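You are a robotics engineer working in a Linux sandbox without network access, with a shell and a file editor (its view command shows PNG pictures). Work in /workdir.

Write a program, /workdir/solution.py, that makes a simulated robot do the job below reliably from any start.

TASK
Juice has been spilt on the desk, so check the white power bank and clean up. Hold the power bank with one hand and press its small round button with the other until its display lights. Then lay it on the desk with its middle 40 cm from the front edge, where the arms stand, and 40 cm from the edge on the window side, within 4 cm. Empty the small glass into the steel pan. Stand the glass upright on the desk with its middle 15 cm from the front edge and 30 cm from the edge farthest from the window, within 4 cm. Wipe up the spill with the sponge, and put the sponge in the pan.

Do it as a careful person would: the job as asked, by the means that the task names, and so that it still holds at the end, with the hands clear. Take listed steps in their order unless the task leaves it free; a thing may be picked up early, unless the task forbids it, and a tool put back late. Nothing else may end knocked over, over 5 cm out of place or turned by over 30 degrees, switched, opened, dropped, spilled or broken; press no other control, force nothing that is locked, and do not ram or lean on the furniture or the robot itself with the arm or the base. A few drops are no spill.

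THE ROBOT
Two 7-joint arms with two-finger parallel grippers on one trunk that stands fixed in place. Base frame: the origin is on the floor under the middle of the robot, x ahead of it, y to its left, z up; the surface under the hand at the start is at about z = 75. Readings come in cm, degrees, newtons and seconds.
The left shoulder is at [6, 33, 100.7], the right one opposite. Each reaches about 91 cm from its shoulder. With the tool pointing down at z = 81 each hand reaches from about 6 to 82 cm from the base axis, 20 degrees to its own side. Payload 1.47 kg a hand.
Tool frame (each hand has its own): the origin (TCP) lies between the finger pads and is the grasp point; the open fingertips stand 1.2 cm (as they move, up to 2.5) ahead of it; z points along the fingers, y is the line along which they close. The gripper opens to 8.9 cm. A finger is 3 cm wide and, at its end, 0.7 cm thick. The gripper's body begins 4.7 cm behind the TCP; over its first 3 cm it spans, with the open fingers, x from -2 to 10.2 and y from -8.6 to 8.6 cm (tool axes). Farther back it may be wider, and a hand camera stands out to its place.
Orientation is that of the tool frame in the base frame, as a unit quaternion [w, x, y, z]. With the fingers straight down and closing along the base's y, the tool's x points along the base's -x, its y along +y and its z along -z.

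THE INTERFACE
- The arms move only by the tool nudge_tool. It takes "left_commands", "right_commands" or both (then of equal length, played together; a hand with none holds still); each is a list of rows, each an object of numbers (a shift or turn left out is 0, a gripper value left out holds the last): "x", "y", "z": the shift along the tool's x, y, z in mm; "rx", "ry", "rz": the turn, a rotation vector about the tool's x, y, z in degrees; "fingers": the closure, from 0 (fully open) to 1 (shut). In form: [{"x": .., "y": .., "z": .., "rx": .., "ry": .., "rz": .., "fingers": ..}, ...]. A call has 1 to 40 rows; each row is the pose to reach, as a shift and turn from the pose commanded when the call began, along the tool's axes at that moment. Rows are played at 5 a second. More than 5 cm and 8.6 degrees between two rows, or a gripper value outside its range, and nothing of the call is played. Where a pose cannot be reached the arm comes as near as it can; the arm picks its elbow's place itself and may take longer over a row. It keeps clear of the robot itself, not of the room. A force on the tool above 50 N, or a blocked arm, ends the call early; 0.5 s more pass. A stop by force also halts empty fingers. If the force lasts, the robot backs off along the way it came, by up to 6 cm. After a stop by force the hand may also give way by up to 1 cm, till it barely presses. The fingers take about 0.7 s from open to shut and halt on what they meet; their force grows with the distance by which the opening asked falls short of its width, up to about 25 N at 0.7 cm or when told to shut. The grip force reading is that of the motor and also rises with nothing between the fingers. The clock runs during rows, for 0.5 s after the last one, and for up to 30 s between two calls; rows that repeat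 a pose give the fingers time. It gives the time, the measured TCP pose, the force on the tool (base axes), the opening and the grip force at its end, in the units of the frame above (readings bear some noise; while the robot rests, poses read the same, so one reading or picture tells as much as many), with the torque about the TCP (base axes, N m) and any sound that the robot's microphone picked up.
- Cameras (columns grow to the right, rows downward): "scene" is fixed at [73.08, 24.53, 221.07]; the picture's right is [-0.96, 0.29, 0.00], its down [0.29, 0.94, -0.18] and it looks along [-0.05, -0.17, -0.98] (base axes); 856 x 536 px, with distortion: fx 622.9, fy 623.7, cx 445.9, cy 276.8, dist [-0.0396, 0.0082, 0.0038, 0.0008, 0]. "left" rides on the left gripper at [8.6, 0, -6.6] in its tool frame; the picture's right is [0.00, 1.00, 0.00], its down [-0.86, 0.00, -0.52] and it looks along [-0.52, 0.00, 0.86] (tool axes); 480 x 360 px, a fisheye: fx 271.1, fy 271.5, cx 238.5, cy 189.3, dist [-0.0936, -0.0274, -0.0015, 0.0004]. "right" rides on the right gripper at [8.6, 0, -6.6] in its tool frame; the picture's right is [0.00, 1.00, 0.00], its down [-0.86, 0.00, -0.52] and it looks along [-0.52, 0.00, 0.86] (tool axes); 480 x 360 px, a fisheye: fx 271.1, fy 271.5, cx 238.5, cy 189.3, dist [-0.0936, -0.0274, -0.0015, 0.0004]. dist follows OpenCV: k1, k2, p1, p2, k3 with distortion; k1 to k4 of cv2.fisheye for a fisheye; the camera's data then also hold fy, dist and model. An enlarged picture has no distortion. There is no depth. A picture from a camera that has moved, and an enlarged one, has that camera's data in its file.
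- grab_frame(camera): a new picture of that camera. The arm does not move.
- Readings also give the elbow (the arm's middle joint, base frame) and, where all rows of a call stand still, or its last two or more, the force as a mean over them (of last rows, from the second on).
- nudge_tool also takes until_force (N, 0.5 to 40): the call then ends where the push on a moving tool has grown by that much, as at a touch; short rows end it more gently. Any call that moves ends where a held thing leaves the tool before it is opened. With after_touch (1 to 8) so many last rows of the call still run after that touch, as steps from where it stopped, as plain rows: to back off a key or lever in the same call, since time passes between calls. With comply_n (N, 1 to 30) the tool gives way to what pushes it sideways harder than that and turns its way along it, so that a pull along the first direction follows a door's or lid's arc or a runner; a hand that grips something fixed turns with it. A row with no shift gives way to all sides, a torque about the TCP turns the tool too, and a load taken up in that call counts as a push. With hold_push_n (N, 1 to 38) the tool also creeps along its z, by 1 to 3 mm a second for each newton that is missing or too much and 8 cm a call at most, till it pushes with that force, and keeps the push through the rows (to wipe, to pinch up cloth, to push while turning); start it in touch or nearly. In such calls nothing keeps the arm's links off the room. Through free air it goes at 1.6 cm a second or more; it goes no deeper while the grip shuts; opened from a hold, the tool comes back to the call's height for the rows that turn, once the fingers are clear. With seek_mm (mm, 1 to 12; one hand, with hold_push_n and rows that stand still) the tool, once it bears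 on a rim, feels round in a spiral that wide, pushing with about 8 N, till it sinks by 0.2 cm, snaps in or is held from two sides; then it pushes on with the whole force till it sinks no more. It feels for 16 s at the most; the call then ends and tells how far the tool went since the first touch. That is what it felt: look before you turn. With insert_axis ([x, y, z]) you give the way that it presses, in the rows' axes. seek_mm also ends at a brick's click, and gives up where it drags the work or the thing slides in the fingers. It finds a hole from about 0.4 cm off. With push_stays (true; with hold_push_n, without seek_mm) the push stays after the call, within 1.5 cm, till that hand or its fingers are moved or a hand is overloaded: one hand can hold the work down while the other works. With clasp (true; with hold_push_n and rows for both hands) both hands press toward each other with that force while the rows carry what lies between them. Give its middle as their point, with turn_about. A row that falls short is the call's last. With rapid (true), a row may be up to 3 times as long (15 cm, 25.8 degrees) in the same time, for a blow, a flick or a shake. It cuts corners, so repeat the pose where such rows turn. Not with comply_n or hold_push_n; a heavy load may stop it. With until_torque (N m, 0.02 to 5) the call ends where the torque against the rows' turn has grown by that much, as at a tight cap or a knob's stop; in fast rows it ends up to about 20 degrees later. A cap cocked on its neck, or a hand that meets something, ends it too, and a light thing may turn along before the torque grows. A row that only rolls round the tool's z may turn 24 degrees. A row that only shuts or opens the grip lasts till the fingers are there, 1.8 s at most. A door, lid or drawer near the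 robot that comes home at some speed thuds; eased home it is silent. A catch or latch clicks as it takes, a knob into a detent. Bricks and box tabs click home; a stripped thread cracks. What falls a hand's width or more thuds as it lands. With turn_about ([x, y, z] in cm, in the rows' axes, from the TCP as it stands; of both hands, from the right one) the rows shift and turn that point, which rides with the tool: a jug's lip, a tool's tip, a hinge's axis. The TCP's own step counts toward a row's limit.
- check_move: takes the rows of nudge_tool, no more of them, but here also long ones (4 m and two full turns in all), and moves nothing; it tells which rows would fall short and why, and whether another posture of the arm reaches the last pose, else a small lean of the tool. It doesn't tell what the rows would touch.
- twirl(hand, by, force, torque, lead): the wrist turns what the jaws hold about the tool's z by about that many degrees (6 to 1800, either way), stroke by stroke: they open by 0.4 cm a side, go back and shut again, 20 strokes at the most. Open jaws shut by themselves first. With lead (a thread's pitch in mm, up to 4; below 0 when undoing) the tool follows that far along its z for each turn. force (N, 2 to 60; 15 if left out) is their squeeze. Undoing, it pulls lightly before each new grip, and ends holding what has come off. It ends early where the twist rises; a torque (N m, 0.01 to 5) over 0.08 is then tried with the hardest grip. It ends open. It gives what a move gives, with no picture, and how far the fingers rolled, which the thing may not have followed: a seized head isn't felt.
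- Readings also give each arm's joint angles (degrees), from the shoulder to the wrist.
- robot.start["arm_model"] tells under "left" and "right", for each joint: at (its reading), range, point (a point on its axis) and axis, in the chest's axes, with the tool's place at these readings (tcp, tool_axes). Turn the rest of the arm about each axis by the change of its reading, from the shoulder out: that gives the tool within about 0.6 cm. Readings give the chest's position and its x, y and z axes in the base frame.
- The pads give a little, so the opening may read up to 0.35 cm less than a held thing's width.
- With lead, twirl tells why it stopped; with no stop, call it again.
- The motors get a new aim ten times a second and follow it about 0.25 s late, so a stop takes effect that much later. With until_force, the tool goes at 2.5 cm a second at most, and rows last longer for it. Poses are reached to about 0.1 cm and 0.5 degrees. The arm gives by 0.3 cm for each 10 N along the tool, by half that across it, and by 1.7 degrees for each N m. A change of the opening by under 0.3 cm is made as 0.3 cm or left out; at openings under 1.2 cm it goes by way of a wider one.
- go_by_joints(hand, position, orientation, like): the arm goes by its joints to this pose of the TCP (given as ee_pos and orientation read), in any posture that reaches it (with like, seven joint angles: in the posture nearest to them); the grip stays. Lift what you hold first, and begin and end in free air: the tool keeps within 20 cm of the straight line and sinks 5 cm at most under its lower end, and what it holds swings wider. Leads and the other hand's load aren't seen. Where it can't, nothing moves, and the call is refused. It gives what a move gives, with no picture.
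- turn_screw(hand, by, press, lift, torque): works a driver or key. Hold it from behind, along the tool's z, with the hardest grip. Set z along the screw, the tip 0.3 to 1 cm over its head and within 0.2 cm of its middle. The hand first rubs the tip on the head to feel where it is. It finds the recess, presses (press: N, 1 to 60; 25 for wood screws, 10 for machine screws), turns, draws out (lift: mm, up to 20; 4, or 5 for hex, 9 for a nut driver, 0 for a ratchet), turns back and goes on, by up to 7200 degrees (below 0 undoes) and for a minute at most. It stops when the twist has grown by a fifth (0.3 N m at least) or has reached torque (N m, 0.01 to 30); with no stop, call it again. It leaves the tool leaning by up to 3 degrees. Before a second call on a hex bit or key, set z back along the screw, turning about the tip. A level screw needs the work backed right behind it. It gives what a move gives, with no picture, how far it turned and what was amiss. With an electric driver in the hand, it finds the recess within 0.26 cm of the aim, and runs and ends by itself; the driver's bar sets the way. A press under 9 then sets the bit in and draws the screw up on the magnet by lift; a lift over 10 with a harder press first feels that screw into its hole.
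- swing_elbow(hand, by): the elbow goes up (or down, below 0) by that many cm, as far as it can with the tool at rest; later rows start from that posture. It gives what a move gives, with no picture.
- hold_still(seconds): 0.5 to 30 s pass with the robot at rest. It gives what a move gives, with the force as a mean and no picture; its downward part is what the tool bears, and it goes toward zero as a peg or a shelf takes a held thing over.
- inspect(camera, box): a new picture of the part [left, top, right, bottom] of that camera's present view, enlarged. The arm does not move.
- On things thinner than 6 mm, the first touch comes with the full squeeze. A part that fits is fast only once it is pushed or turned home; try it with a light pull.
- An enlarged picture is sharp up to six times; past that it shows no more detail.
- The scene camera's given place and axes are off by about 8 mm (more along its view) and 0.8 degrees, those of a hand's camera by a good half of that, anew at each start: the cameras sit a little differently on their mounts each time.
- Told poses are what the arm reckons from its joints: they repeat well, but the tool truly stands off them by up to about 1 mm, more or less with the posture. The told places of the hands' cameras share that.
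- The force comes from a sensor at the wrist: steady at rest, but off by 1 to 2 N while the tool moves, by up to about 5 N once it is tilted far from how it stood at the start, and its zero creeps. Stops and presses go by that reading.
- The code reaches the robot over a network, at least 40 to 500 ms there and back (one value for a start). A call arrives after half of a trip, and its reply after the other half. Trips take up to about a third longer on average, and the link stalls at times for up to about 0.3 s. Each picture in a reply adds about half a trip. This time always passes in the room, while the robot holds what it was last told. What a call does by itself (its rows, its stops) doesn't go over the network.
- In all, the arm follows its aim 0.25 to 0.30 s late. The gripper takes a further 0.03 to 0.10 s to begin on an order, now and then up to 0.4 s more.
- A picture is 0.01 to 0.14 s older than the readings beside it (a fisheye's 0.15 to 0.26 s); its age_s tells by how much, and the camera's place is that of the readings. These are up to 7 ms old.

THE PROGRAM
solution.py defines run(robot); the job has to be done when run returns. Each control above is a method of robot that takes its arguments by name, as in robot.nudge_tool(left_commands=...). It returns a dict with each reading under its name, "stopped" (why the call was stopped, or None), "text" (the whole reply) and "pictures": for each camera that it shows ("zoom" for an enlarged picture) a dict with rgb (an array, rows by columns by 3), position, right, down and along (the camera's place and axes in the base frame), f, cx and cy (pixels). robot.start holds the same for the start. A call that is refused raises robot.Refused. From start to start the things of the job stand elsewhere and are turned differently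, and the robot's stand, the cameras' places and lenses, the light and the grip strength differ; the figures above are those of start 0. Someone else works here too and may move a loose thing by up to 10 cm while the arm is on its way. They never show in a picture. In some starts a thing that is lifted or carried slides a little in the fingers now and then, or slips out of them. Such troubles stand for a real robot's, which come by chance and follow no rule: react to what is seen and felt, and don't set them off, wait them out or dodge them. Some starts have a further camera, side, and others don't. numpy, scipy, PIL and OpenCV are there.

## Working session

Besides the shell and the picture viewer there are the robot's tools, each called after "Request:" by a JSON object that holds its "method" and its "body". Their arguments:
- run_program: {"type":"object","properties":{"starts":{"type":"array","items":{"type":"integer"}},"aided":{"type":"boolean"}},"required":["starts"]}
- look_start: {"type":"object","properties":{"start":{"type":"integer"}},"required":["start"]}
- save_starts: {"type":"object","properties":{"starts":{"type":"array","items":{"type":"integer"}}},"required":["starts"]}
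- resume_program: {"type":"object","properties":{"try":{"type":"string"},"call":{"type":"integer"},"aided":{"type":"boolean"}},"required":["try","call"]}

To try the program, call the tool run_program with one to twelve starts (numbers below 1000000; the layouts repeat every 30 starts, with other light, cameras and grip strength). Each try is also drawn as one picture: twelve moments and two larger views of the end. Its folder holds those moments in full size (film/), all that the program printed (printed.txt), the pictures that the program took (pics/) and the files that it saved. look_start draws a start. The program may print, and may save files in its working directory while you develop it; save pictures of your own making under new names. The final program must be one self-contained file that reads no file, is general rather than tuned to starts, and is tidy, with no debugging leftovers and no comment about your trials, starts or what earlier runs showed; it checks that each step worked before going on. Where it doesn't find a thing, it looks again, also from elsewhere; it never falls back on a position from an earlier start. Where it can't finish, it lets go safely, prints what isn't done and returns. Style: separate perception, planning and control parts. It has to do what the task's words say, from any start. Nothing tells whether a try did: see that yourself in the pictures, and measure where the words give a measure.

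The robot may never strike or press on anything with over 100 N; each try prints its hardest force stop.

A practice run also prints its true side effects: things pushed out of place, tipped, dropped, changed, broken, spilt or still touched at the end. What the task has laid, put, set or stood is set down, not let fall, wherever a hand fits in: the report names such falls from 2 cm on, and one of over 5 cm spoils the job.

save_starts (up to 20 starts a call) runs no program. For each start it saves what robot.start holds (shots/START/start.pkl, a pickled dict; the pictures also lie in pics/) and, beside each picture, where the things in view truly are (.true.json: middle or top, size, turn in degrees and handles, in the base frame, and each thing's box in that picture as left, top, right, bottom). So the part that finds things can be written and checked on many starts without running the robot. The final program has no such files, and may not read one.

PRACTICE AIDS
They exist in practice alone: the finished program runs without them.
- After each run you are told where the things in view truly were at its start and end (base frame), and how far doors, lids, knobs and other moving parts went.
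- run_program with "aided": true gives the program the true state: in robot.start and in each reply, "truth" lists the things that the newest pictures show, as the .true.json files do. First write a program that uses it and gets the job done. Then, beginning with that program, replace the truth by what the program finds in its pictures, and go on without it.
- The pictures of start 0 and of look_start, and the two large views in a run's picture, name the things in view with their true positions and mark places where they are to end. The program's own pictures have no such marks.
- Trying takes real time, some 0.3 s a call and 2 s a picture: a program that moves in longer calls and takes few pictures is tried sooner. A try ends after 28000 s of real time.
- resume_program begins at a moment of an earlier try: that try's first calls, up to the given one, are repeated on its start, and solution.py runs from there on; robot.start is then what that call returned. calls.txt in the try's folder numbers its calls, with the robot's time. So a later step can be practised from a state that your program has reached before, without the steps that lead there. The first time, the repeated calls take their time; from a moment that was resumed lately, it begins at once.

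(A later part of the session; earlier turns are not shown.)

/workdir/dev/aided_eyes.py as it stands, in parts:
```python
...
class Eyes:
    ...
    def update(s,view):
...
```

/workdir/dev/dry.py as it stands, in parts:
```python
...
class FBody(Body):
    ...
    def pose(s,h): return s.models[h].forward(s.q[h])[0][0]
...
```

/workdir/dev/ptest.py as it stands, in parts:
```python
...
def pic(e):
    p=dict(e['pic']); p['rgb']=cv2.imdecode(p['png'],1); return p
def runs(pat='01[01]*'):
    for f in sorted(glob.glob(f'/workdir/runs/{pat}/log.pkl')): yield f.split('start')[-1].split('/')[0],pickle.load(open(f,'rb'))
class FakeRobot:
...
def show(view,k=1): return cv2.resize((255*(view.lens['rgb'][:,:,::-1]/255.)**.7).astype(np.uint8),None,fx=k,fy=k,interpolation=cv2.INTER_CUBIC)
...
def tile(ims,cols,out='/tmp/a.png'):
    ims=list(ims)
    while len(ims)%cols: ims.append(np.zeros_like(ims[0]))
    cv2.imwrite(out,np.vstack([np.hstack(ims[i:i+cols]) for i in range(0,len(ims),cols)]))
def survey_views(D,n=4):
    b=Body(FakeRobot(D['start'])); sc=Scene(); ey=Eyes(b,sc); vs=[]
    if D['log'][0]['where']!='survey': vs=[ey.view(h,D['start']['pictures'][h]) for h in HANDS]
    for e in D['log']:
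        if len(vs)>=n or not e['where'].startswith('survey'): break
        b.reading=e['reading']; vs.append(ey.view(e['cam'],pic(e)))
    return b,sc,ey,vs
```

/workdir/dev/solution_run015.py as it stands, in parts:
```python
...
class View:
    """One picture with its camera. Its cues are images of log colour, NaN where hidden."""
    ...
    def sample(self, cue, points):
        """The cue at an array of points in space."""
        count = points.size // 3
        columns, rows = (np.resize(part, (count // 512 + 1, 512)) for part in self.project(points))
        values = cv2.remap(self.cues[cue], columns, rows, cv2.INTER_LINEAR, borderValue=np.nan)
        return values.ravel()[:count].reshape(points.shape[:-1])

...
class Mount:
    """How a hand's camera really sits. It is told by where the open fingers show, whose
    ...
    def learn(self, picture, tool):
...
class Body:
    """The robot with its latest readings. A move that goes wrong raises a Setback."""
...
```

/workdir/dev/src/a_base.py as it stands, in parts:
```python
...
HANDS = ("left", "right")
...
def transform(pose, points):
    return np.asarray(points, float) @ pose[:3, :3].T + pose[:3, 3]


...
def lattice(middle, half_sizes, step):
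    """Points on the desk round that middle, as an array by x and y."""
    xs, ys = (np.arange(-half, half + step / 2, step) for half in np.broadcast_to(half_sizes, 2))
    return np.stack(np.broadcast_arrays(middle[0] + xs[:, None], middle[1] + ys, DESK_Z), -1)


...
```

```bash
cd /workdir/dev; cat src/d_ctrl.py src/e_job.py
```

```text
# ======================================================================================
# Control: the robot's calls
# ======================================================================================

class Body:
    """The robot with its latest readings. A move that goes wrong raises a Setback."""

    def __init__(self, robot):
        self.robot, self.reading = robot, robot.start
        self.models = {hand: ArmModel(robot.start, hand) for hand in HANDS}

    def pose(self, hand):
        w, x, y, z = self.reading[f"{hand}_orientation"]
        return frame(self.reading[f"{hand}_ee_pos"], Rotation.from_quat([x, y, z, w]).as_matrix())

    def posture(self, hand):
        return np.radians(self.reading[f"{hand}_joint angles"])

    def gap(self, hand):
        return max(0.0, self.reading[f"{hand}_finger_gap"])

    def grip_force(self, hand):
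        return self.reading[f"{hand}_grasp_force"]

    def upward_force(self, hand):
        return self.reading[f"{hand}_ft_force"][2]

    def _call(self, control, **arguments):
        try:
            reply = getattr(self.robot, control)(**arguments)
        except self.robot.Refused as refusal:
            raise Setback(f"{control} was refused: {refusal}") from refusal
        if "left_ee_pos" in reply:
            self.reading = reply
        return reply

    def _rows(self, hand, poses):
        """The rows for these poses; their turn runs on unbroken past a half turn."""
        here, rows, turn = self.pose(hand), [], np.zeros(3)
        for pose in poses:
            shift = 10 * here[:3, :3].T @ (pose[:3, 3] - here[:3, 3])
            short = turn_between(here, pose)
            turns = np.outer([1.0, 1.0 - 360 / max(np.linalg.norm(short), 1.0)], short)
            turn = turns[np.linalg.norm(turns - turn, axis=1).argmin()]
            rows.append(dict(zip(("x", "y", "z", "rx", "ry", "rz"), map(float, (*shift, *turn)))))
        return {f"{hand}_commands": rows}

    def _check_arrival(self, hand, target):
        here = self.pose(hand)
        if (np.linalg.norm(here[:3, 3] - target[:3, 3]) > 1.2
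                or np.linalg.norm(turn_between(here, target)) > 5):
            raise Setback(f"the {hand} hand fell short of its aim")

    def can_follow(self, hand, keys):
        poses = densify([self.pose(hand)] + keys, 30.0, 25.0)[1:41]
        return "fall short" not in self._call("check_move", **self._rows(hand, poses))["text"]

    def follow(self, hand, keys, step=2.5, turn=6.0):
        """Moves through the key poses, by at most that step and turn in each row."""
        poses = densify([self.pose(hand)] + list(keys), step, turn)[1:]
        size = min(40, int(165 / turn))
        for index in range(0, len(poses), size):
            reply = self._call("nudge_tool", **self._rows(hand, poses[index:index + size]))
            if reply["stopped"]:
                raise Setback(f"the {hand} hand was stopped: {reply['stopped']}")
        self._check_arrival(hand, keys[-1])

    def feel(self, hand, target, force, step):
        """Moves toward the target till the push has grown by that force; tells if it has."""
        poses = densify([self.pose(hand), target], step, 3.0)[1:]
        for index in range(0, len(poses), 40):
            reply = self._call("nudge_tool", until_force=force,
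                               **self._rows(hand, poses[index:index + 40]))
            if reply["stopped"] and "as much as was asked" not in reply["stopped"]:
                raise Setback(f"the {hand} hand was stopped: {reply['stopped']}")
            if reply["stopped"]:
                return True
        return False

    def rise(self, hand, height, step=1.5):
        self.follow(hand, [shifted(self.pose(hand), height * UP)], step)

    def set_gap(self, hand, gap, rows=1):
        """Opens or shuts the fingers, in even steps if there are several rows."""
        gaps = np.linspace(self.gap(hand), gap, rows + 1)[1:]
        closures = np.clip(1 - np.append(gaps, gap) / FULL_GAP, 0.0, 1.0)
        self._call("nudge_tool", **{f"{hand}_commands": [{"fingers": float(closure)}
                                                         for closure in closures]})

    def go(self, hand, posture, target=None):
        """Goes by the joints to a posture, or with it to the exact pose of the tool."""
        model = self.models[hand]
        target = model.forward(posture)[0][0] if target is None else target
        x, y, z, w = map(float, Rotation.from_matrix(target[:3, :3]).as_quat())
        reply = self._call("go_by_joints", hand=hand, position=target[:3, 3].tolist(),
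                           orientation=[w, x, y, z], like=np.degrees(posture).tolist())
        if reply["stopped"]:
            raise Setback(f"the {hand} arm was stopped: {reply['stopped']}")
        self._check_arrival(hand, target)

    def raise_elbow(self, hand):
        self._call("swing_elbow", hand=hand, by=30.0)

    def wait(self, seconds):
        self._call("hold_still", seconds=seconds)

    def picture(self, camera):
        return self._call("grab_frame", camera=camera)["pictures"][camera]


# ======================================================================================
# The job
# ======================================================================================

class Job:
    """The steps of the task, each with its checks, and the skills that they share."""

    TRIES = 8

    def __init__(self, robot):
        self.body, self.scene = Body(robot), Scene()
        self.planner, self.eyes = Planner(self.body, self.scene), Eyes(self.body, self.scene)
        self.lit = self.poured = self.spill_seen = self.wiped = False

    # ---- getting about --------------------------------------------------------------

    def travel(self, hand, route):
        """Takes the empty hand to the start of a route."""
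        *vias, goal = self.planner.way(hand, route.start)
        for posture in vias:
            self.go(hand, posture)
        self.go(hand, goal, route.keys[0])

    def go(self, hand, posture, target=None):
        """A long joint move is made in parts, which keeps it to the rehearsed line."""
        start = self.body.posture(hand)
        parts = int(np.ceil(np.abs(posture - start).max() / np.radians(100)))
        for between in np.linspace(start, posture, parts + 1)[1:-1]:
            self.body.go(hand, between)
        self.body.go(hand, posture, target)

    def park(self, hand):
        route = first(self.planner.routes(hand, self.planner.rest(hand)), f"rest the {hand} arm")
        if np.abs(route.start - self.body.posture(hand)).max() > 0.1:
            self.travel(hand, route)

    def carry(self, hand, manoeuvre, what, suits=bool):
        """Takes the load to the start of a manoeuvre, and gives the route for the rest."""
        def agreed(route):
            return route.swing or self.body.can_follow(hand, route.lead[1:] + route.keys[1:])

        may_swing = True
        for _ in range(self.TRIES):
            routes = filter(suits, self.planner.carries(hand, manoeuvre, may_swing=may_swing))
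            route = first(filter(agreed, islice(routes, 8)), what)
            if route.swing:
                self.body.raise_elbow(hand)
            elif self.lead_in(hand, manoeuvre, route):
                return route
            may_swing = not route.swing
        raise Setback(f"kept losing the way to {what}")

    def lead_in(self, hand, manoeuvre, route):
        """Follows a route's lead in stages. False once the arm has strayed from the plan."""
        poses = densify(route.lead, 2.45, 5.9)[1:]
        while poses:
            stage, poses = poses[:10], poses[10:]
            self.body.follow(hand, stage)
            self.check_hold(hand)
            if not self.planner.is_feasible(hand, manoeuvre, poses + route.keys[1:]):
                return False
        return True

    def hands_for(self, *places):
        """Both hands, first the one that has these places in easier reach."""
        return sorted(HANDS, key=lambda hand: max(
            np.linalg.norm(place - self.body.models[hand].shoulder[:2]) for place in places))

    # ---- looking --------------------------------------------------------------------

    def view(self, hand):
        return self.eyes.view(hand, self.body.picture(hand))

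    def look_at(self, hand, xy, distance):
        routes = self.planner.routes(hand, self.planner.view(hand, xy, distance))
        self.travel(hand, first(routes, "look at the desk"))
        return self.view(hand)

    def survey(self):
        """Looks over the desk with both hands, and from more places if something is missed."""
        views = [self.view(hand) for hand in HANDS]
        for ahead, aside in ((53.0, 0.8), (68.0, 0.5), (48.0, 0.2), (60.0, 1.0)):
            for hand in HANDS:
                place = np.array([ahead, aside * self.body.models[hand].shoulder[1]])
                views.append(self.look_at(hand, place, 46.0))
                self.park(hand)
            if self.eyes.survey(views):
                return
        if not self.scene.desk:
            raise Setback("the desk's edges were not found")

    def locate(self, hand, name):
        """Finds a thing with this empty hand's camera, where it was or else anywhere, and
        gives the close view of it."""
        self.park(other(hand))
        for distance in (30.0, 44.0) * (name in self.scene.things):
            view = self.look_at(hand, self.scene.things[name].xy, distance)
            if self.eyes.sees(view, name):
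                return view
        for x, y in product((52.0, 72.0), (0.2, 0.9, -0.5)):
            place = np.array([x, y * self.body.models[hand].shoulder[1]])
            if self.eyes.search(self.look_at(hand, place, 44.0), name):
                view = self.look_at(hand, self.scene.things[name].xy, 30.0)
                if self.eyes.sees(view, name):
                    return view
        raise Setback(f"the {name} was not found")

    def inspect(self, name):
        """A close view of a thing, by the nearer hand or else by the other."""
        thing = self.scene.things.get(name)
        hand = self.hands_for(thing.xy)[0] if thing else HANDS[0]
        try:
            return self.locate(hand, name)
        except Setback as setback:
            print(f"Looking with the other hand: {setback}.")
            return self.locate(other(hand), name)

    # ---- picking up and putting down ------------------------------------------------

    def is_holding(self, hand):
        name, gap = self.scene.held[hand].name, self.body.gap(hand)
        width = {"bank": BANK_SIZE[1], "glass": 2 * GLASS_RADIUS - 0.3, "sponge": SPONGE_GAP}[name]
        return self.body.grip_force(hand) > 2.5 and abs(gap - width) < 1.0

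    def check_hold(self, hand):
        if not self.is_holding(hand):
            raise Setback(f"the {self.scene.held[hand].name} is not in the {hand} hand")

    def take(self, hand, route):
        """Goes down round a thing, looking on the way, and lifts it. False if it has moved."""
        hold, turn = route.note
        planned = self.scene.things[hold.name]
        if self.body.gap(hand) < FULL_GAP - 0.3:
            self.body.set_gap(hand, FULL_GAP)
        self.travel(hand, route)
        for height, lower in ((HOVER, 5.0), (5.0, 0.0)):
            seen = self.eyes.sees(self.view(hand), hold.name)
            thing = self.scene.things[hold.name]
            grasp = level_frame(thing.xy, thing.yaw + turn) @ hold.grip
            moved = thing.distance(planned.xy) > 1.5 or abs(wrap(thing.yaw - planned.yaw)) > 12
            if seen and not moved:
                self.body.follow(hand, [shifted(grasp, height * UP)])
                if not self.body.feel(hand, shifted(grasp, lower * UP), 6.0, 0.5):
                    continue
            self.body.follow(hand, route.keys[:1])
            return False
        self.body.set_gap(hand, SPONGE_GAP if hold.name == "sponge" else 0.0, rows=6)
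        self.scene.held[hand] = hold
        self.check_hold(hand)
        self.body.rise(hand, LIFT, step=0.8)
        self.check_hold(hand)
        return True

    def fetch(self, name, hands, grips, onward):
        """One of the hands picks a thing up by one of the grips(hand), for the manoeuvre
        onward(hand, grip). If it lies too awkwardly, it is first laid within easy reach."""
        def aside(hand, grip):
            return self.planner.lay_aside(hand, grip, self.scene.things[name].xy)

        for hand in hands:
            may_shift = True
            for _ in range(self.TRIES):
                self.locate(hand, name)
                wanted = grips(hand)
                direct = self.planner.pick(hand, name, wanted, onward)
                route = direct or (wanted and may_shift
                                   and self.planner.pick(hand, name, plain_grips(name), aside))
                if not route:
                    break
                if self.take(hand, route):
                    if direct:
                        return hand
                    self.lay_ready(hand, wanted)
                    may_shift = False
        raise Setback(f"the {name} could not be picked up")

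    def lay_ready(self, hand, grips):
        """Lays the load down where it is easily taken by one of these grips."""
        name, grip = self.scene.held[hand]
        least = min(cost for cost, _ in grips)

        def handy(route):
            grasps = self.planner.routes(hand, self.planner.grasp(name, route.note, grips))
            return any(grasp.cost < least + 2.0 for grasp in islice(grasps, 1))

        self.lay(hand, self.planner.lay_aside(hand, grip, self.body.pose(hand)[:2, 3]), handy)

    def lay(self, hand, manoeuvre, suits=bool):
        """Sets the load down by touch, lets go and rises."""
        name = self.scene.held[hand].name
        down = self.carry(hand, manoeuvre, f"put the {name} down", suits).keys[-1]
        self.body.feel(hand, shifted(down, -0.8 * UP), 3.0, 0.15)
        if self.body.pose(hand)[2, 3] > down[2, 3] + 2.2:
            raise Setback(f"something is in the way under the {name}")
        self.let_go(hand)

    def let_go(self, hand, gap=FULL_GAP):
        name, left = self.scene.held[hand].name, self.eyes.load_pose(hand)
        self.body.set_gap(hand, gap, rows=8)
        self.scene.held[hand] = None
        self.scene.things[name] = Thing(left[:2, 3], azimuth(left[:3, 0]))
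        self.body.rise(hand, HOVER, step=1.0)

    def lay_at_goal(self, hand):
        self.lay(hand, self.planner.lay_at_goal(*self.scene.held[hand]))

    def settle(self, name):
        """Sees that a thing is at its goal, or else brings it there; gives the view of it."""
        goal = self.scene.desk.goal(name)
        for _ in range(3):
            view = self.inspect(name)
            if self.scene.things[name].distance(goal) < 2.7:
                return view
            self.lay_at_goal(self.fetch(
                name, self.hands_for(goal, self.scene.things[name].xy), lambda _: plain_grips(name),
                lambda _, grip: self.planner.lay_at_goal(name, grip)))
        raise Setback(f"the {name} is not where it should be")

    # ---- the power bank -------------------------------------------------------------

    def check_bank(self):
        if not self.lit:
            hand = self.fetch("bank", self.hands_for(self.scene.desk.goal("bank")),
                              lambda _: pressing_grips(), self.planner.present)
            self.light_display(hand)
            self.lay_at_goal(hand)
        self.settle("bank")

    def light_display(self, holder):
        presser, grip = other(holder), self.scene.held[holder].grip

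        def pressable(route):
            press = self.planner.press(route.keys[-1] @ np.linalg.inv(grip))
            return any(self.planner.routes(presser, press, beside=route.end))

        self.carry(holder, self.planner.present(holder, grip), "hold the bank up", pressable)
        self.body.set_gap(presser, 0.0)
        press = self.planner.press(self.eyes.load_pose(holder))
        route = first(self.planner.routes(presser, press), "reach the button")
        self.travel(presser, route)
        asides = ((0.0, 0.0), (-0.5, 0.0), (0.5, 0.0), (0.0, 0.6), (0.0, -0.6))
        for aside, force in [(asides[0], 2.5), *product(asides, [4.0])]:
            self.check_hold(holder)
            self.press_button(holder, route.note, aside, force)
            if self.lit:
                break
        self.park(presser)
        self.body.set_gap(presser, FULL_GAP)
        if not self.lit:
            raise Setback("the display did not light")

    def press_button(self, holder, manner, aside, force):
        """One gentle press, that far aside of where the button is seen."""
        presser = other(holder)
        if not self.eyes.refine_hold(self.view(presser), holder):
            raise Setback("the bank was not seen in the hand")
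        bank = self.eyes.load_pose(holder)
        pose = self.planner.press_pose(shifted(bank, bank[:3, :2] @ aside), *manner)
        self.body.follow(presser, [shifted(pose, PRESS_HOVER * UP), shifted(pose, 1.5 * UP)], 1.0)
        self.body.feel(presser, shifted(pose, -1.2 * UP), force, 0.08)
        self.body.wait(1.5)
        self.body.follow(presser, [shifted(pose, 1.5 * UP)], 0.5)
        self.lit = self.eyes.display_is_lit(self.view(presser), holder)
        self.body.follow(presser, [shifted(pose, PRESS_HOVER * UP)])

    # ---- the glass ------------------------------------------------------------------

    def empty_glass(self):
        if not self.poured:
            self.inspect("pan")
            hand = self.fetch("glass", self.hands_for(self.scene.desk.goal("glass")),
                              lambda _: pouring_grips(), self.planner.pour)
            self.pour(hand)
            self.lay_at_goal(hand)
        self.poured = self.eyes.glass_is_empty(self.settle("glass"))
        if not self.poured:
            raise Setback("there is still juice in the glass")

    def bring_to_pan(self, hand, manoeuvre, tolerance):
        """Carries the load to the start of manoeuvre(hand, grip), till the pan is seen there."""
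        for _ in range(self.TRIES):
            pan = self.scene.things["pan"]
            route = self.carry(hand, manoeuvre(hand, self.scene.held[hand].grip), "reach the pan")
            if not self.eyes.sees(self.view(hand), "pan"):
                raise Setback("the pan was not seen beyond the hand")
            if self.scene.things["pan"].distance(pan.xy) < tolerance:
                return route
        raise Setback("the pan did not stay in its place")

    def pour(self, hand):
        _, upright, *tipping = self.bring_to_pan(hand, self.planner.pour, 1.0).keys
        self.body.follow(hand, [upright], step=1.6)
        self.check_hold(hand)
        self.body.follow(hand, tipping, step=1.0, turn=3.3)
        self.body.wait(2.0)
        self.poured = True
        self.body.follow(hand, tipping[-2::-1] + [upright], step=1.5, turn=5.5)
        self.check_hold(hand)

    # ---- the spill ------------------------------------------------------------------

    def clean_up(self):
        if self.eyes.sponge_is_in_pan(self.inspect("pan")) and self.wiped:
            return
        if not self.spill_seen:
            self.inspect("spill")
            self.spill_seen = True
        hand = self.fetch("sponge", self.hands_for(self.scene.things["pan"].xy),
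                          self.planner.stowing_grips,
                          self.planner.stow if self.wiped else self.planner.wipe)
        if not self.wiped:
            self.wipe(hand)
        self.stow_sponge(hand)
        if not self.eyes.sponge_is_in_pan(self.inspect("pan")):
            raise Setback("the sponge is not in the pan")

    def wipe(self, hand):
        for _ in range(3):
            manoeuvre = self.planner.wipe(hand, self.scene.held[hand].grip)
            _, begin, *strokes = self.carry(hand, manoeuvre, "wipe the spill").keys
            depth = self.bear_down(hand, begin)
            self.body.follow(hand, [shifted(key, -depth * UP) for key in strokes], step=1.2)
            self.body.rise(hand, LIFT + depth)
            self.check_hold(hand)
            view = self.planner.view(hand, self.scene.things["spill"].xy, 30.0, above_middle=23.0)
            self.carry(hand, view, "look at the wiped place")
            self.wiped = self.eyes.is_clean(self.view(hand))
            if self.wiped:
                del self.scene.things["spill"]
                return
        raise Setback("the spill is still there")

    def bear_down(self, hand, pose):
        """Presses the sponge on the desk; gives how far below that pose the hand then is."""
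        free = self.body.upward_force(hand)
        self.body.feel(hand, shifted(pose, -0.3 * UP), 2.5, 0.2)
        for _ in range(3):
            missing = 6.5 - (self.body.upward_force(hand) - free)
            height = max(self.body.pose(hand)[2, 3] - missing / 9, pose[2, 3] - 0.35)
            if missing > 1.0:
                self.body.follow(hand, [shifted(pose, (height - pose[2, 3]) * UP)], step=0.2)
        if self.body.upward_force(hand) - free < 2.0:
            raise Setback("the sponge does not bear on the desk")
        return pose[2, 3] - self.body.pose(hand)[2, 3]

    def stow_sponge(self, hand):
        _, above, inside = self.bring_to_pan(hand, self.planner.stow, 0.2).keys
        self.body.follow(hand, [above])
        self.body.feel(hand, inside, 2.5, 0.25)
        if self.body.pose(hand)[2, 3] > inside[2, 3] + 1.0:
            raise Setback("the sponge did not go into the pan")
        self.body.set_gap(hand, STOW_GAP, rows=10)
        self.body.rise(hand, 1.6, step=0.3)
        self.let_go(hand, STOW_GAP + 1.2)

    # ---- all of it ------------------------------------------------------------------

    def recover(self):
        """Puts down what is still held and brings the hands to rest."""
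        for hand in sorted(HANDS, key=lambda hand: bool(self.scene.held[hand])):
            try:
                hold = self.scene.held[hand]
                if hold and self.is_holding(hand):
                    self.body.rise(hand, max(1.0, DESK_Z + LIFT - self.eyes.load_pose(hand)[2, 3]))
                    here = self.body.pose(hand)[:2, 3]
                    self.lay(hand, self.planner.lay_aside(hand, hold.grip, here))
                elif hold:
                    self.let_go(hand)
                elif self.body.pose(hand)[2, 3] < DESK_Z + 12:
                    self.body.rise(hand, 6.0)
                self.park(hand)
            except Setback as setback:
                print(f"While clearing up: {setback}.")
                if self.scene.held[hand]:
                    self.set_down_here(hand)

    def set_down_here(self, hand):
        """The last resort: lowers the load straight down till it bears, and lets go."""
        try:
            height = self.eyes.load_pose(hand)[2, 3] - DESK_Z
            self.body.feel(hand, shifted(self.body.pose(hand), -(height + 0.8) * UP), 3.0, 0.25)
            self.let_go(hand)
        except Setback as setback:
            print(f"While setting down: {setback}.")

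    def attempt(self, step, tries=TRIES):
        """Does a step, anew after each setback; True once it has worked."""
        for _ in range(tries):
            try:
                step()
                return True
            except Setback as setback:
                print(f"Setback: {setback}.")
                self.recover()
        return False

    def do(self):
        """Does the steps in their order, then checks that each of them still holds."""
        steps = {"checking the power bank and laying it down": self.check_bank,
                 "emptying the glass and standing it": self.empty_glass,
                 "wiping up and putting the sponge in the pan": self.clean_up}
        undone = list(steps)
        if self.attempt(self.survey, 3):
            for step in steps.values():
                self.attempt(step)
            undone = [what for what, step in steps.items() if not self.attempt(step, 2)]
        self.recover()
        print(f"Not done: {'; '.join(undone)}." if undone else "The job is done.")


def run(robot):
    Job(robot).do()
```

```bash
cd /workdir/dev; cat ptest.py devlog.py build.sh; cat /tmp/t_wb2.py; ls /tmp/*.py | head -100; ls ../runs
```

```text
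import sys,glob,pickle,time,warnings; sys.path.insert(0,"/workdir/dev"); warnings.simplefilter("ignore")
from copy import copy
for f in ('a_base','b_eyes','c_plan','d_ctrl'): exec(open(f'/workdir/dev/src/{f}.py').read())
np.set_printoptions(precision=2,suppress=True,linewidth=170)
def tthing(name,T):
    T={t['name']:t for t in T or []}
    if name=='bank' and 'power bank' in T: return Thing(T['power bank']['centre'],T['power bank']['yaw']+180)
    if name=='glass' and 'small glass' in T: return Thing(T['small glass']['centre'])
    if name=='sponge' and 'sponge' in T:
        c=np.array(T['sponge']['corners']); return Thing(T['sponge']['centre'],azimuth(max([c[1]-c[0],c[2]-c[1]],key=np.linalg.norm)))
    if name=='pan' and 'spare pan' in T and 'milk pan' in T:
        p=np.array(T['spare pan']['top']); return Thing(p,azimuth(np.array(T['milk pan']['centre'])-p))
def pic(e):
    p=dict(e['pic']); p['rgb']=cv2.imdecode(p['png'],1); return p
def runs(pat='01[01]*'):
    for f in sorted(glob.glob(f'/workdir/runs/{pat}/log.pkl')): yield f.split('start')[-1].split('/')[0],pickle.load(open(f,'rb'))
class FakeRobot:
    def __init__(s,start): s.start=start
def draw(view,outline,pose,im,col=(0,255,0),k=1):
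    p=transform(pose,outline.points); n=outline.normals@pose[:3,:3].T
    p[:,2]-=((n*(view.position-p)).sum(1)>0)*outline.walls
    for u,v in zip(*view.project(p)):
        if u>-100: cv2.circle(im,(int(round((u+.5)*k-.5)),int(round((v+.5)*k-.5))),1,col,-1)
def show(view,k=1): return cv2.resize((255*(view.lens['rgb'][:,:,::-1]/255.)**.7).astype(np.uint8),None,fx=k,fy=k,interpolation=cv2.INTER_CUBIC)
def mounts(D,upto=99,verbose=False):
    b=Body(FakeRobot(D['start'])); M={h:Mount() for h in HANDS}; out={h:[] for h in HANDS}
    for h in HANDS: M[h].learn(D['start']['pictures'][h],b.pose(h)); out[h].append(M[h].correction)
    for e in D['log'][:upto]:
        b.reading=e['reading']; h=e['cam']
        if b.gap(h)>8.8 and e['where'].endswith('look_at'): M[h].learn(pic(e),b.pose(h)); out[h].append(M[h].correction)
    return {h:np.array(o) for h,o in out.items()}
def draw2(view,o,pose,im,k=1):
    p=transform(pose,o.points); n=o.normals@pose[:3,:3].T
    p[:,2]-=((n*(view.position-p)).sum(1)>0)*o.walls
    c=o.contrasts(view,pose[None],max(0.2,2*view.pixel_size(pose[:3,3])))[0]
    for u,v,cc in zip(*view.project(p),c):
        if u>-100: cv2.circle(im,(int(round((u+.5)*k-.5)),int(round((v+.5)*k-.5))),2,(255,128,0) if np.isnan(cc) else (0,255,0) if cc>o.contrast else (0,0,255),-1)
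def tile(ims,cols,out='/tmp/a.png'):
    ims=list(ims)
    while len(ims)%cols: ims.append(np.zeros_like(ims[0]))
    cv2.imwrite(out,np.vstack([np.hstack(ims[i:i+cols]) for i in range(0,len(ims),cols)]))
def survey_views(D,n=4):
    b=Body(FakeRobot(D['start'])); sc=Scene(); ey=Eyes(b,sc); vs=[]
    if D['log'][0]['where']!='survey': vs=[ey.view(h,D['start']['pictures'][h]) for h in HANDS]
    for e in D['log']:
        if len(vs)>=n or not e['where'].startswith('survey'): break
        b.reading=e['reading']; vs.append(ey.view(e['cam'],pic(e)))
    return b,sc,ey,vs
# ---- dev logging ----
import pickle as _pk, sys as _sys, traceback as _tb
_LOG=[]; _TXT=open('trace.txt','w'); _JOB=[None]
def _say(*a): print(*a,file=_TXT,flush=True)
_call0=Body._call
def _where():
    return '>'.join(f.name for f in _tb.extract_stack() if f.name in vars(Job) and f.name not in('do','attempt','go','view','lead_in'))
def _call(self,control,**k):
    try: r=_call0(self,control,**k)
    except Setback as e: _say(_where(),control,'REFUSED',e); raise
    self.n=getattr(self,'n',0)+1
    if '_truth' in globals(): _truth(r)
    if 'heard' in r['text']:
        _say('   HEARD',r['text'][r['text'].index('heard'):][:60].split('\n')[0])
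        if 'CLICK' in globals() and 'click' in r['text']: CLICK[0]+=1
    if control=='grab_frame':
        p=dict(r['pictures'][k['camera']]); p['png']=cv2.imencode('.png',p.pop('rgb'))[1]; sc=_JOB[0].scene
        _LOG.append(dict(n=self.n,where=_where(),cam=k['camera'],pic=p,truth=r.get('truth'),reading={a:b for a,b in self.reading.items() if a.startswith(('left','right','time'))},
          held={h:v and (v.name,v.grip) for h,v in sc.held.items()},things={n:(t.xy.copy(),t.yaw) for n,t in sc.things.items()},desk=sc.desk and vars(sc.desk)))
        _say(self.n,_where(),'PIC',k['camera'],len(_LOG)-1)
    elif control=='check_move':
        if 'fall short' in r['text']: _say(self.n,_where(),'check',r['text'][:200])
    else:
        h=k.get('hand') or ('left' if 'left_commands' in k else 'right'); R=self.reading
        _say(self.n,_where(),control[:5],h[0],'t',R['time_s'],R[h+'_ee_pos'],'F',R[h+'_ft_force'],'gap',R[h+'_finger_gap'],R[h+'_grasp_force'],'q',[round(v) for v in R[h+'_joint angles']],(r.get('stopped') or '')[:90])
    return r
Body._call=_call
def run(robot):
    job=Job(robot); _JOB[0]=job
    try: job.do()
    except Exception: _tb.print_exc(file=_sys.stdout)
    st={k:v for k,v in robot.start.items()}
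    _pk.dump(dict(start=st,log=_LOG),open('log.pkl','wb')); print('sim time',job.body.reading['time_s'],'calls',job.body.n,'pics',len(_LOG))
#!/bin/bash
# build.sh [dev]  -> /workdir/solution.py
cd /workdir/dev
python3 - "$@" <<'P'
import sys
parts=[open(f'src/{n}.py').read().rstrip('\n')+'\n' for n in ('a_base','b_eyes','c_plan','d_ctrl','e_job')]
if 'dev' in sys.argv: parts.append(open('devlog.py').read())
open('/workdir/solution.py','w').write('\n\n'.join(parts))
P
python3 -m py_compile /workdir/solution.py && wc -l /workdir/solution.py
exec(open('/workdir/dev/ptest.py').read())
import json,os
rows=[]; ims=[]
for f in sorted(glob.glob('/workdir/shots/*/start.pkl')):
    d=pickle.load(open(f,'rb')); s=f.split('/')[-2]; b=Body(FakeRobot(d))
    for h in HANDS:
        p=d['pictures'][h]; v=View(p); M=Mount(); rgb=p['rgb'].astype(np.float32)
        sm=cv2.GaussianBlur(rgb,(0,0),1.5); lg=np.log(sm+6); v.cues.update(r=lg[...,0].copy(),g=lg[...,1].copy(),b=lg[...,2].copy())
        P=transform(b.pose(h),M.faces); fcol=np.array([np.nanmedian(v.sample(c,P)) for c in 'rgb'])
        ch=lg-lg.mean(2,keepdims=True); c0=fcol-fcol.mean(); lit=sm.min(2)>15
        c=c0
        for r in (0.2,0.12,0.12):
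            m=lit&(np.linalg.norm(ch-c,axis=2)<r)&(sm.max(2)<245); c=np.median(ch[m],0)
        wood=lit&((ch[...,0]-ch[...,2])-(c[0]-c[2])>0.4)
        W=np.median(ch[wood],0) if wood.sum()>3000 else np.full(3,np.nan)
        hp=(rgb-cv2.GaussianBlur(rgb,(0,0),1.0))[...,1]; noise=1.48*np.median(np.abs(hp[m]))
        g=cv2.GaussianBlur(rgb[...,1],(0,0),0.6); g2=cv2.GaussianBlur(rgb[...,1],(0,0),2.0); gr=lambda g:np.hypot(*np.gradient(g)); e=gr(g2); top=(e>np.percentile(e[100:300,60:420],98)); top[:100]=0; top[:,:60]=0; top[:,420:]=0; sharp=np.percentile(gr(g)[top],90)/np.percentile(e[top],90)
        rows.append((int(s),h=='right',c0[0]-c0[2],c0[1]-c0[2],c[0]-c[2],c[1]-c[2],W[0]-W[2],W[1]-W[2],np.exp(fcol[1])-6,np.median(sm[wood][:,1]) if wood.sum()>3000 else np.nan,noise,sharp,(sm.min(2)>250).mean()))
        ims.append(p['rgb'][:,:,::-1])
R=np.array(rows); names='s h fing_rb fing_gb neut_rb neut_gb wood_rb wood_gb finglvl woodlvl noise sharp sat'.split()
for i,n in enumerate(names[2:],2): print(n,np.nanpercentile(R[:,i],[0,2,16,50,84,98,100]),'min at',R[np.nanargmin(R[:,i]),:2],'max at',R[np.nanargmax(R[:,i]),:2])
for h in (0,1):
    r=R[R[:,1]==h]
    print(h,'wood-finger',np.nanstd(r[:,6:8]-r[:,2:4],0),np.nanmean(r[:,6:8]-r[:,2:4],0),'wood-neutral',np.nanstd(r[:,6:8]-r[:,4:6],0),np.nanmean(r[:,6:8]-r[:,4:6],0),'wood',np.nanstd(r[:,6:8],0),'f-n',np.std(r[:,2:4]-r[:,4:6],0),np.mean(r[:,2:4]-r[:,4:6],0))
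np.save('/tmp/R.npy',R)
out=[]
for i,w in ((4,0),(4,-1),(9,0),(9,-1),(10,-1),(11,0)):
    o=np.argsort(np.nan_to_num(R[:,i],nan=np.nanmedian(R[:,i]))); o=o[:2] if w==0 else o[-2:]
    for k in o:
        im=cv2.resize(ims[k].copy(),(400,300)); cv2.putText(im,'%d %d %s %.2f'%(R[k,0],R[k,1],names[i],R[k,i]),(4,16),0,.5,(0,255,0),1); out.append(im)
tile(out,4)
/tmp/an.py
/tmp/an2.py
/tmp/d.py
/tmp/lay.py
/tmp/s.py
/tmp/sp.py
/tmp/sum.py
/tmp/t.py
/tmp/t2.py
/tmp/t_24.py
/tmp/t_cast.py
/tmp/t_col.py
/tmp/t_d1.py
/tmp/t_edge.py
/tmp/t_edge2.py
/tmp/t_fp.py
/tmp/t_mv.py
/tmp/t_rect.py
/tmp/t_sp.py
/tmp/t_sp2.py
/tmp/t_spill.py
/tmp/t_spill2.py
/tmp/t_spill3.py
/tmp/t_st.py
/tmp/t_st2.py
/tmp/t_st3.py
/tmp/t_st4.py
/tmp/t_v.py
/tmp/t_wb.py
/tmp/t_wb2.py
/tmp/x1.py
003_start21
004_start21
005_start21
006_start21
007_start21
008_start21
009_start21
010_start0
011_start1
011_start12
011_start13
011_start16
011_start17
011_start2
011_start21
011_start23
011_start27
011_start28
011_start3
011_start4
012_start5
012_start6
012_start7
013_start10
013_start11
013_start14
013_start15
013_start18
013_start19
013_start20
013_start22
013_start24
013_start25
013_start8
013_start9
014_start26
014_start29
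014_start30
014_start31
014_start32
014_start33
014_start34
014_start42
014_start43
014_start48
014_start50
014_start54
015_start301
015_start305
015_start306
015_start307
015_start310
015_start311
015_start316
015_start317
015_start321
015_start323
015_start327
015_start328
016_start33
017_start321
017_start33
017_start34
017_start35
017_start38
017_start44
017_start45
017_start47
017_start53
017_start56
017_start57
017_start58
```

```bash
cd /workdir/dev; cat > /tmp/t_wb3.py <<'E'
exec(open('/workdir/dev/ptest.py').read())
ims=[]
for s,D in runs('017_start57'):
    b,sc,ey,vs=survey_views(D,6)
    for v in vs: ims.append(show(v))
tile(ims,3)
E
python3 /tmp/t_wb3.py; cat /tmp/t_cast.py | head -60
```

```text
exec(open('/workdir/dev/ptest.py').read())
for s,D in runs('01[0123]*'):
    top=[t for t in D['start']['truth'] if t['name']=='repair desk'][0]['top']
    b,sc,ey,vs=survey_views(D,4)
    floor=lattice([top[0]-43.2-5,top[1]],[3,50],1.0); wall=lattice([top[0]-25,top[1]+65],[12,3],1.0); win=lattice([top[0]-25,top[1]-65],[12,3],1.0)
    wood=lattice([top[0]-25,top[1]-45],[12,10],1.0)
    f=lambda c,p:np.array([np.nanpercentile(v.sample('warm',c),p) for v in vs])
    print(s,'floor90',f(floor,90),'wall50',f(wall,50),'win90',f(win,90),'wood50',f(wood,50))
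```

View /tmp/a.png

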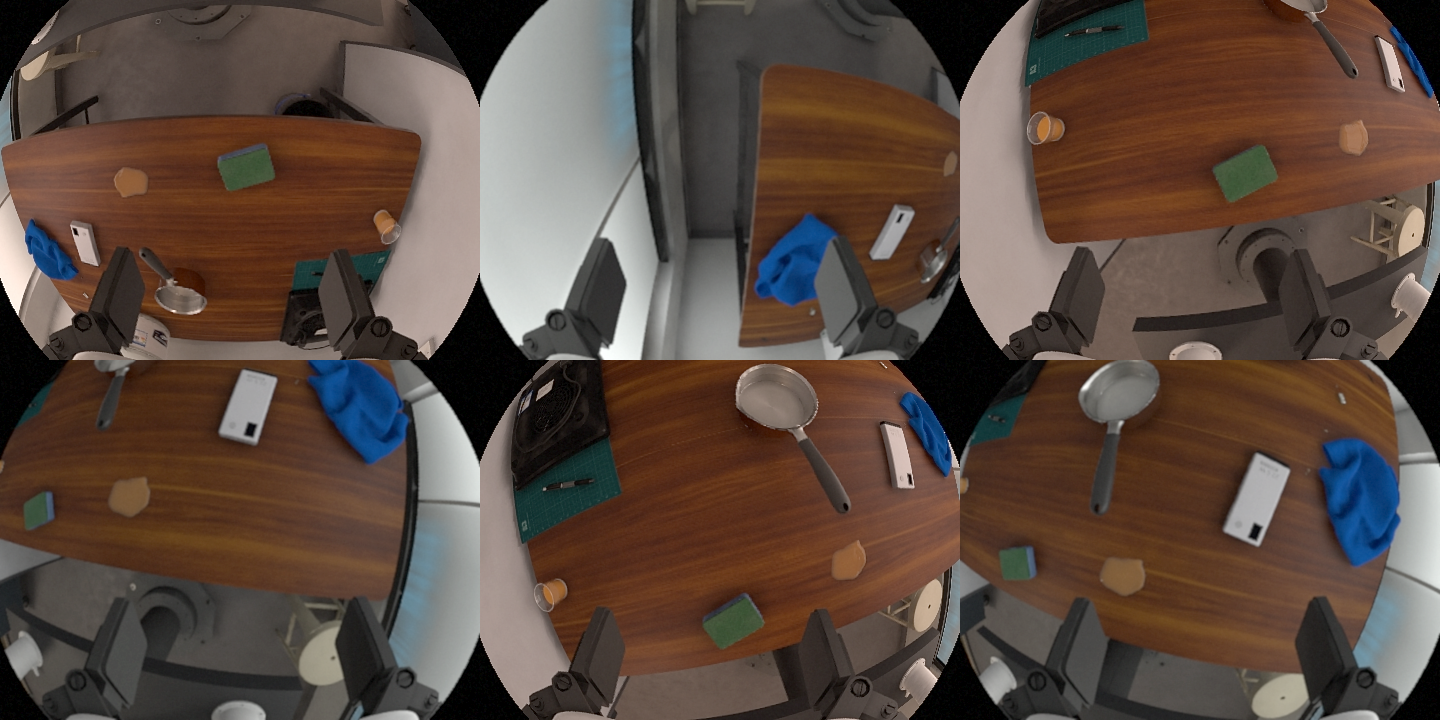

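```bash
cd /workdir/dev; cat > /tmp/t_wb4.py <<'E'
exec(open('/workdir/dev/ptest.py').read())
rows=[]
for s,D in runs('01[0-47]*'):
    T=D['start'].get('truth')
    if not T: continue
    top=[t for t in T if t['name']=='repair desk'][0]['top']
    b=Body(FakeRobot(D['start'])); M={h:Mount() for h in HANDS}; acc={h:[] for h in HANDS}
    seq=[(h,D['start']['pictures'][h],D['start']) for h in HANDS] if D['log'][0]['where']!='survey' else []
    for e in D['log']:
        if len(seq)>=4 or not e['where'].startswith('survey'): break
        seq.append((e['cam'],pic(e),e['reading']))
    floor=lattice([top[0]-43.2-6,top[1]],[3,50],1.0); wood=lattice([top[0]-25,top[1]],[12,52],1.0)
    for h,p,r in seq:
        b.reading=r; M[h].learn(p,b.pose(h)); v=View(p,M[h].correction)
        sm=cv2.GaussianBlur(p['rgb'].astype(np.float32),(0,0),1.5); lg=np.log(sm+6); v.cues.update(r=lg[...,0].copy(),g=lg[...,1].copy(),b=lg[...,2].copy())
        P=transform(b.pose(h),M[h].faces); col=lambda P:np.array([v.sample(c,P).ravel() for c in 'rgb'])
        f=col(P); fl=col(floor); w=col(wood); n=f.shape[1]//2
        acc[h].append([np.nanmedian((f[0]-f[2])[:n]),np.nanmedian((f[0]-f[2])[n:]),np.nanmedian(f[1]-f[2]),np.exp(np.nanmedian(f[1]))-6,np.nanpercentile(fl[0]-fl[2],50),np.nanpercentile(fl[0]-fl[2],90),np.nanmedian(w[0]-w[2]),np.nanmedian(w[1]-w[2])])
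    for h in HANDS:
        a=np.array(acc[h]); print(s,h[0],*a); rows.append(np.nanmean(a,0))
R=np.array(rows); f=R[:,:2].mean(1)
for n,i in (('floor50',4),('floor90',5),('wood',6)): print(n,np.nanpercentile(R[:,i],[0,16,50,84,100]),'minus finger',np.nanpercentile(R[:,i]-f,[0,16,50,84,100]))
print('f',np.percentile(f,[0,16,50,84,100]),'gb',np.percentile(R[:,2],[0,16,50,84,100]),'wood gb',np.nanpercentile(R[:,7],[0,16,50,84,100]),np.nanpercentile(R[:,7]-R[:,2],[0,16,50,84,100]))
E
python3 /tmp/t_wb4.py | tail -50
```

```text
29 l [ 0.08  0.08  0.02 37.13  0.16  0.25  0.86  0.35] [ 0.08  0.07  0.02 34.81  0.18  0.26  0.78  0.31]
29 r [ 0.13  0.03  0.03 34.46  0.1   0.16  1.01  0.43] [ 0.03  0.08  0.02 38.92  0.08  0.2   1.03  0.44]
30 l [ 0.08  0.09  0.04 25.42  0.14  0.24  0.82  0.37] [ 0.09  0.08  0.04 24.27  0.16  0.23  0.79  0.36]
30 r [ 0.07 -0.04 -0.   27.24  0.03  0.09  0.95  0.39] [-0.03  0.02 -0.01 31.42  0.03  0.15  0.93  0.39]
31 l [-0.01  0.01 -0.01 33.22  0.06  0.12  0.94  0.38] [ 0.01 -0.01 -0.01 31.4   0.1   0.18  0.75  0.3 ]
31 r [ 0.28  0.14  0.08 32.07  0.22  0.28  1.15  0.5 ] [ 0.14  0.25  0.09 35.36  0.24  0.31  1.19  0.52]
32 l [ 0.03  0.03  0.01 35.83  0.07  0.13  0.88  0.36] [ 0.03  0.03  0.   28.54  0.15  0.24  0.75  0.32]
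32 r [ 0.14  0.06  0.04 29.3   0.12  0.18  1.11  0.47] [ 0.07  0.13  0.04 27.09  0.17  0.25  1.08  0.45]
33 l [ 0.07  0.06  0.01 29.49  0.08  0.13  0.92  0.37] [ 0.06  0.05  0.01 23.79  0.16  0.25  0.94  0.36]
33 r [ 0.11  0.03  0.01 37.05  0.08  0.13  1.05  0.43] [ 0.03  0.08  0.   40.34  0.13  0.2   1.04  0.42]
34 l [ 0.02  0.04  0.01 29.48  0.08  0.13  0.8   0.33] [ 0.04  0.03  0.01 24.77  0.15  0.24  0.77  0.32]
34 r [ 0.17  0.05  0.03 33.92  0.11  0.16  1.02  0.42] [ 0.06  0.13  0.03 32.34  0.15  0.23  1.07  0.46]
42 l [-0.06 -0.04 -0.01 31.    0.01  0.08  0.75  0.3 ] [-0.04 -0.08 -0.03 30.63  0.05  0.17  0.57  0.23]
42 r [ 0.14  0.06  0.04 31.15  0.12  0.17  1.05  0.45] [ 0.07  0.14  0.04 35.37  0.13  0.21  1.03  0.44]
43 l [-0.04 -0.05 -0.02 30.13 -0.01  0.04  0.78  0.3 ] [-0.05 -0.06 -0.03 28.74  0.04  0.12  0.62  0.24]
43 r [ 0.15  0.06  0.02 27.66  0.13  0.19  1.07  0.44] [ 0.06  0.13  0.03 31.62  0.12  0.22  1.07  0.46]
48 l [-0.04 -0.03 -0.02 29.74  0.02  0.1   0.8   0.31] [ 0.01 -0.07 -0.02 24.93 -0.06  0.04  0.68  0.26]
48 r [ 0.07 -0.01 -0.01 27.08  0.06  0.12  0.97  0.4 ] [-0.    0.06 -0.   30.4  -0.01  0.18  0.95  0.39]
50 l [ 0.07  0.07 -0.   30.23  0.11  0.16  0.7   0.26] [ 0.07  0.06 -0.   31.26  0.18  0.28  0.67  0.26]
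50 r [ 0.08 -0.02 -0.01 31.11  0.03  0.09  0.9   0.35] [-0.01  0.01 -0.01 33.82  0.07  0.13  0.91  0.36]
54 l [ 0.05  0.07  0.02 29.73  0.1   0.16  1.01  0.4 ] [ 0.07  0.06  0.02 25.71  0.18  0.27  0.83  0.35]
54 r [ 0.08  0.01  0.02 38.89  0.06  0.11  0.98  0.41] [ 0.01  0.07  0.02 40.48  0.1   0.18  1.01  0.44]
321 l [ 0.07  0.07  0.05 29.64  0.11  0.16  0.94  0.4 ] [ 0.07  0.05  0.04 28.33  0.19  0.28  0.75  0.33]
321 r [ 0.12  0.03  0.02 32.2   0.08  0.14  1.04  0.43] [ 0.04  0.08  0.01 37.75  0.11  0.18  1.02  0.42]
33 l [ 0.07  0.06  0.01 29.49  0.08  0.13  0.92  0.37] [ 0.05  0.04  0.   24.83  0.16  0.26  0.94  0.36]
33 r [ 0.11  0.03  0.01 37.05  0.08  0.13  1.05  0.43] [ 0.04  0.1   0.01 38.07  0.13  0.2   1.04  0.42]
34 l [ 0.02  0.04  0.01 29.48  0.08  0.13  0.8   0.33] [ 0.04  0.01  0.01 25.95  0.15  0.25  0.78  0.32]
34 r [ 0.17  0.05  0.03 33.92  0.11  0.16  1.02  0.42] [ 0.06  0.12  0.03 32.04  0.15  0.24  1.07  0.45]
35 l [ 0.05  0.06  0.03 39.62  0.09  0.14  0.93  0.39] [ 0.07  0.05  0.02 32.17  0.16  0.27  0.74  0.32]
35 r [ 0.13  0.04  0.03 30.79  0.08  0.13  1.06  0.46] [ 0.04  0.1   0.02 33.7   0.11  0.17  1.04  0.44]
38 l [ 0.07  0.07 -0.02 19.05  0.1   0.16  1.01  0.39] [ 0.08  0.1  -0.01 15.61  0.18  0.27  0.8   0.31]
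38 r [ 0.08  0.    0.01 35.71  0.05  0.11  1.04  0.45] [ 0.01  0.06  0.   36.33  0.1   0.16  1.09  0.48]
44 l [ 0.04  0.05  0.01 24.45  0.1   0.15  0.99  0.4 ] [ 0.04  0.03  0.01 21.89  0.12  0.18  0.82  0.33]
44 r [ 0.19  0.1   0.05 27.78  0.17  0.22  1.21  0.53] [ 0.11  0.21  0.05 27.74  0.19  0.27  1.17  0.52]
45 l [ 0.01  0.03 -0.01 28.13  0.08  0.14  0.92  0.37] [ 0.03  0.03 -0.01 27.05  0.13  0.21  0.79  0.31]
45 r [ 0.12  0.03  0.01 31.25  0.1   0.16  1.11  0.47] [ 0.04  0.12  0.02 36.39  0.1   0.22  1.07  0.45]
47 l [ 0.07  0.09  0.02 38.63  0.14  0.21  0.98  0.38] [ 0.09  0.07  0.02 31.51  0.17  0.25  0.83  0.33]
47 r [ 0.12  0.02  0.03 42.16  0.07  0.13  0.97  0.41] [ 0.03  0.07  0.02 38.52  0.09  0.19  0.98  0.41]
53 l [ 0.06  0.06  0.04 30.99  0.11  0.15  1.01  0.43] [ 0.08  0.07  0.04 26.58  0.17  0.26  0.85  0.36]
53 r [-0.02 -0.03 -0.01 30.01  0.04  0.1   1.2   0.56] [-0.02  0.04  0.01 24.43  0.08  0.17  1.08  0.48]
56 l [ 0.08  0.08  0.04 28.54  0.1   0.14  0.99  0.42] [ 0.06  0.05  0.02 30.78  0.18  0.27  0.82  0.34]
56 r [ 0.07  0.05  0.02 34.82  0.12  0.17  1.22  0.55] [ 0.07  0.12  0.04 30.53  0.14  0.2   1.13  0.5 ]
57 l [ 0.29  0.28  0.1  29.62  0.31  0.36  1.23  0.51] [ 0.28  0.29  0.1  26.71  0.38  0.46  1.04  0.43]
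57 r [ 0.02  0.01  0.02 42.88  0.11  0.13  1.25  0.59] [ 0.02  0.09  0.03 27.59  0.11  0.18  1.09  0.49]
58 l [-0.18 -0.17 -0.07 33.37 -0.13 -0.09  0.63  0.25] [-0.18 -0.21 -0.08 30.53 -0.05  0.04  0.55  0.23]
58 r [-0.06 -0.11 -0.05 37.8  -0.06 -0.01  0.88  0.35] [-0.1  -0.07 -0.05 37.19 -0.01  0.07  0.91  0.38]
floor50 [-0.09  0.05  0.11  0.14  0.34] minus finger [-0.02  0.02  0.04  0.08  0.09]
floor90 [-0.02  0.13  0.17  0.22  0.41] minus finger [0.07 0.09 0.11 0.15 0.18]
wood [0.59 0.81 0.93 1.07 1.19] minus finger [0.62 0.78 0.87 0.98 1.15]
f [-0.18  0.01  0.06  0.1   0.29] gb [-0.08 -0.01  0.02  0.03  0.1 ] wood gb [0.24 0.33 0.39 0.46 0.54] [0.26 0.32 0.36 0.43 0.52]
```

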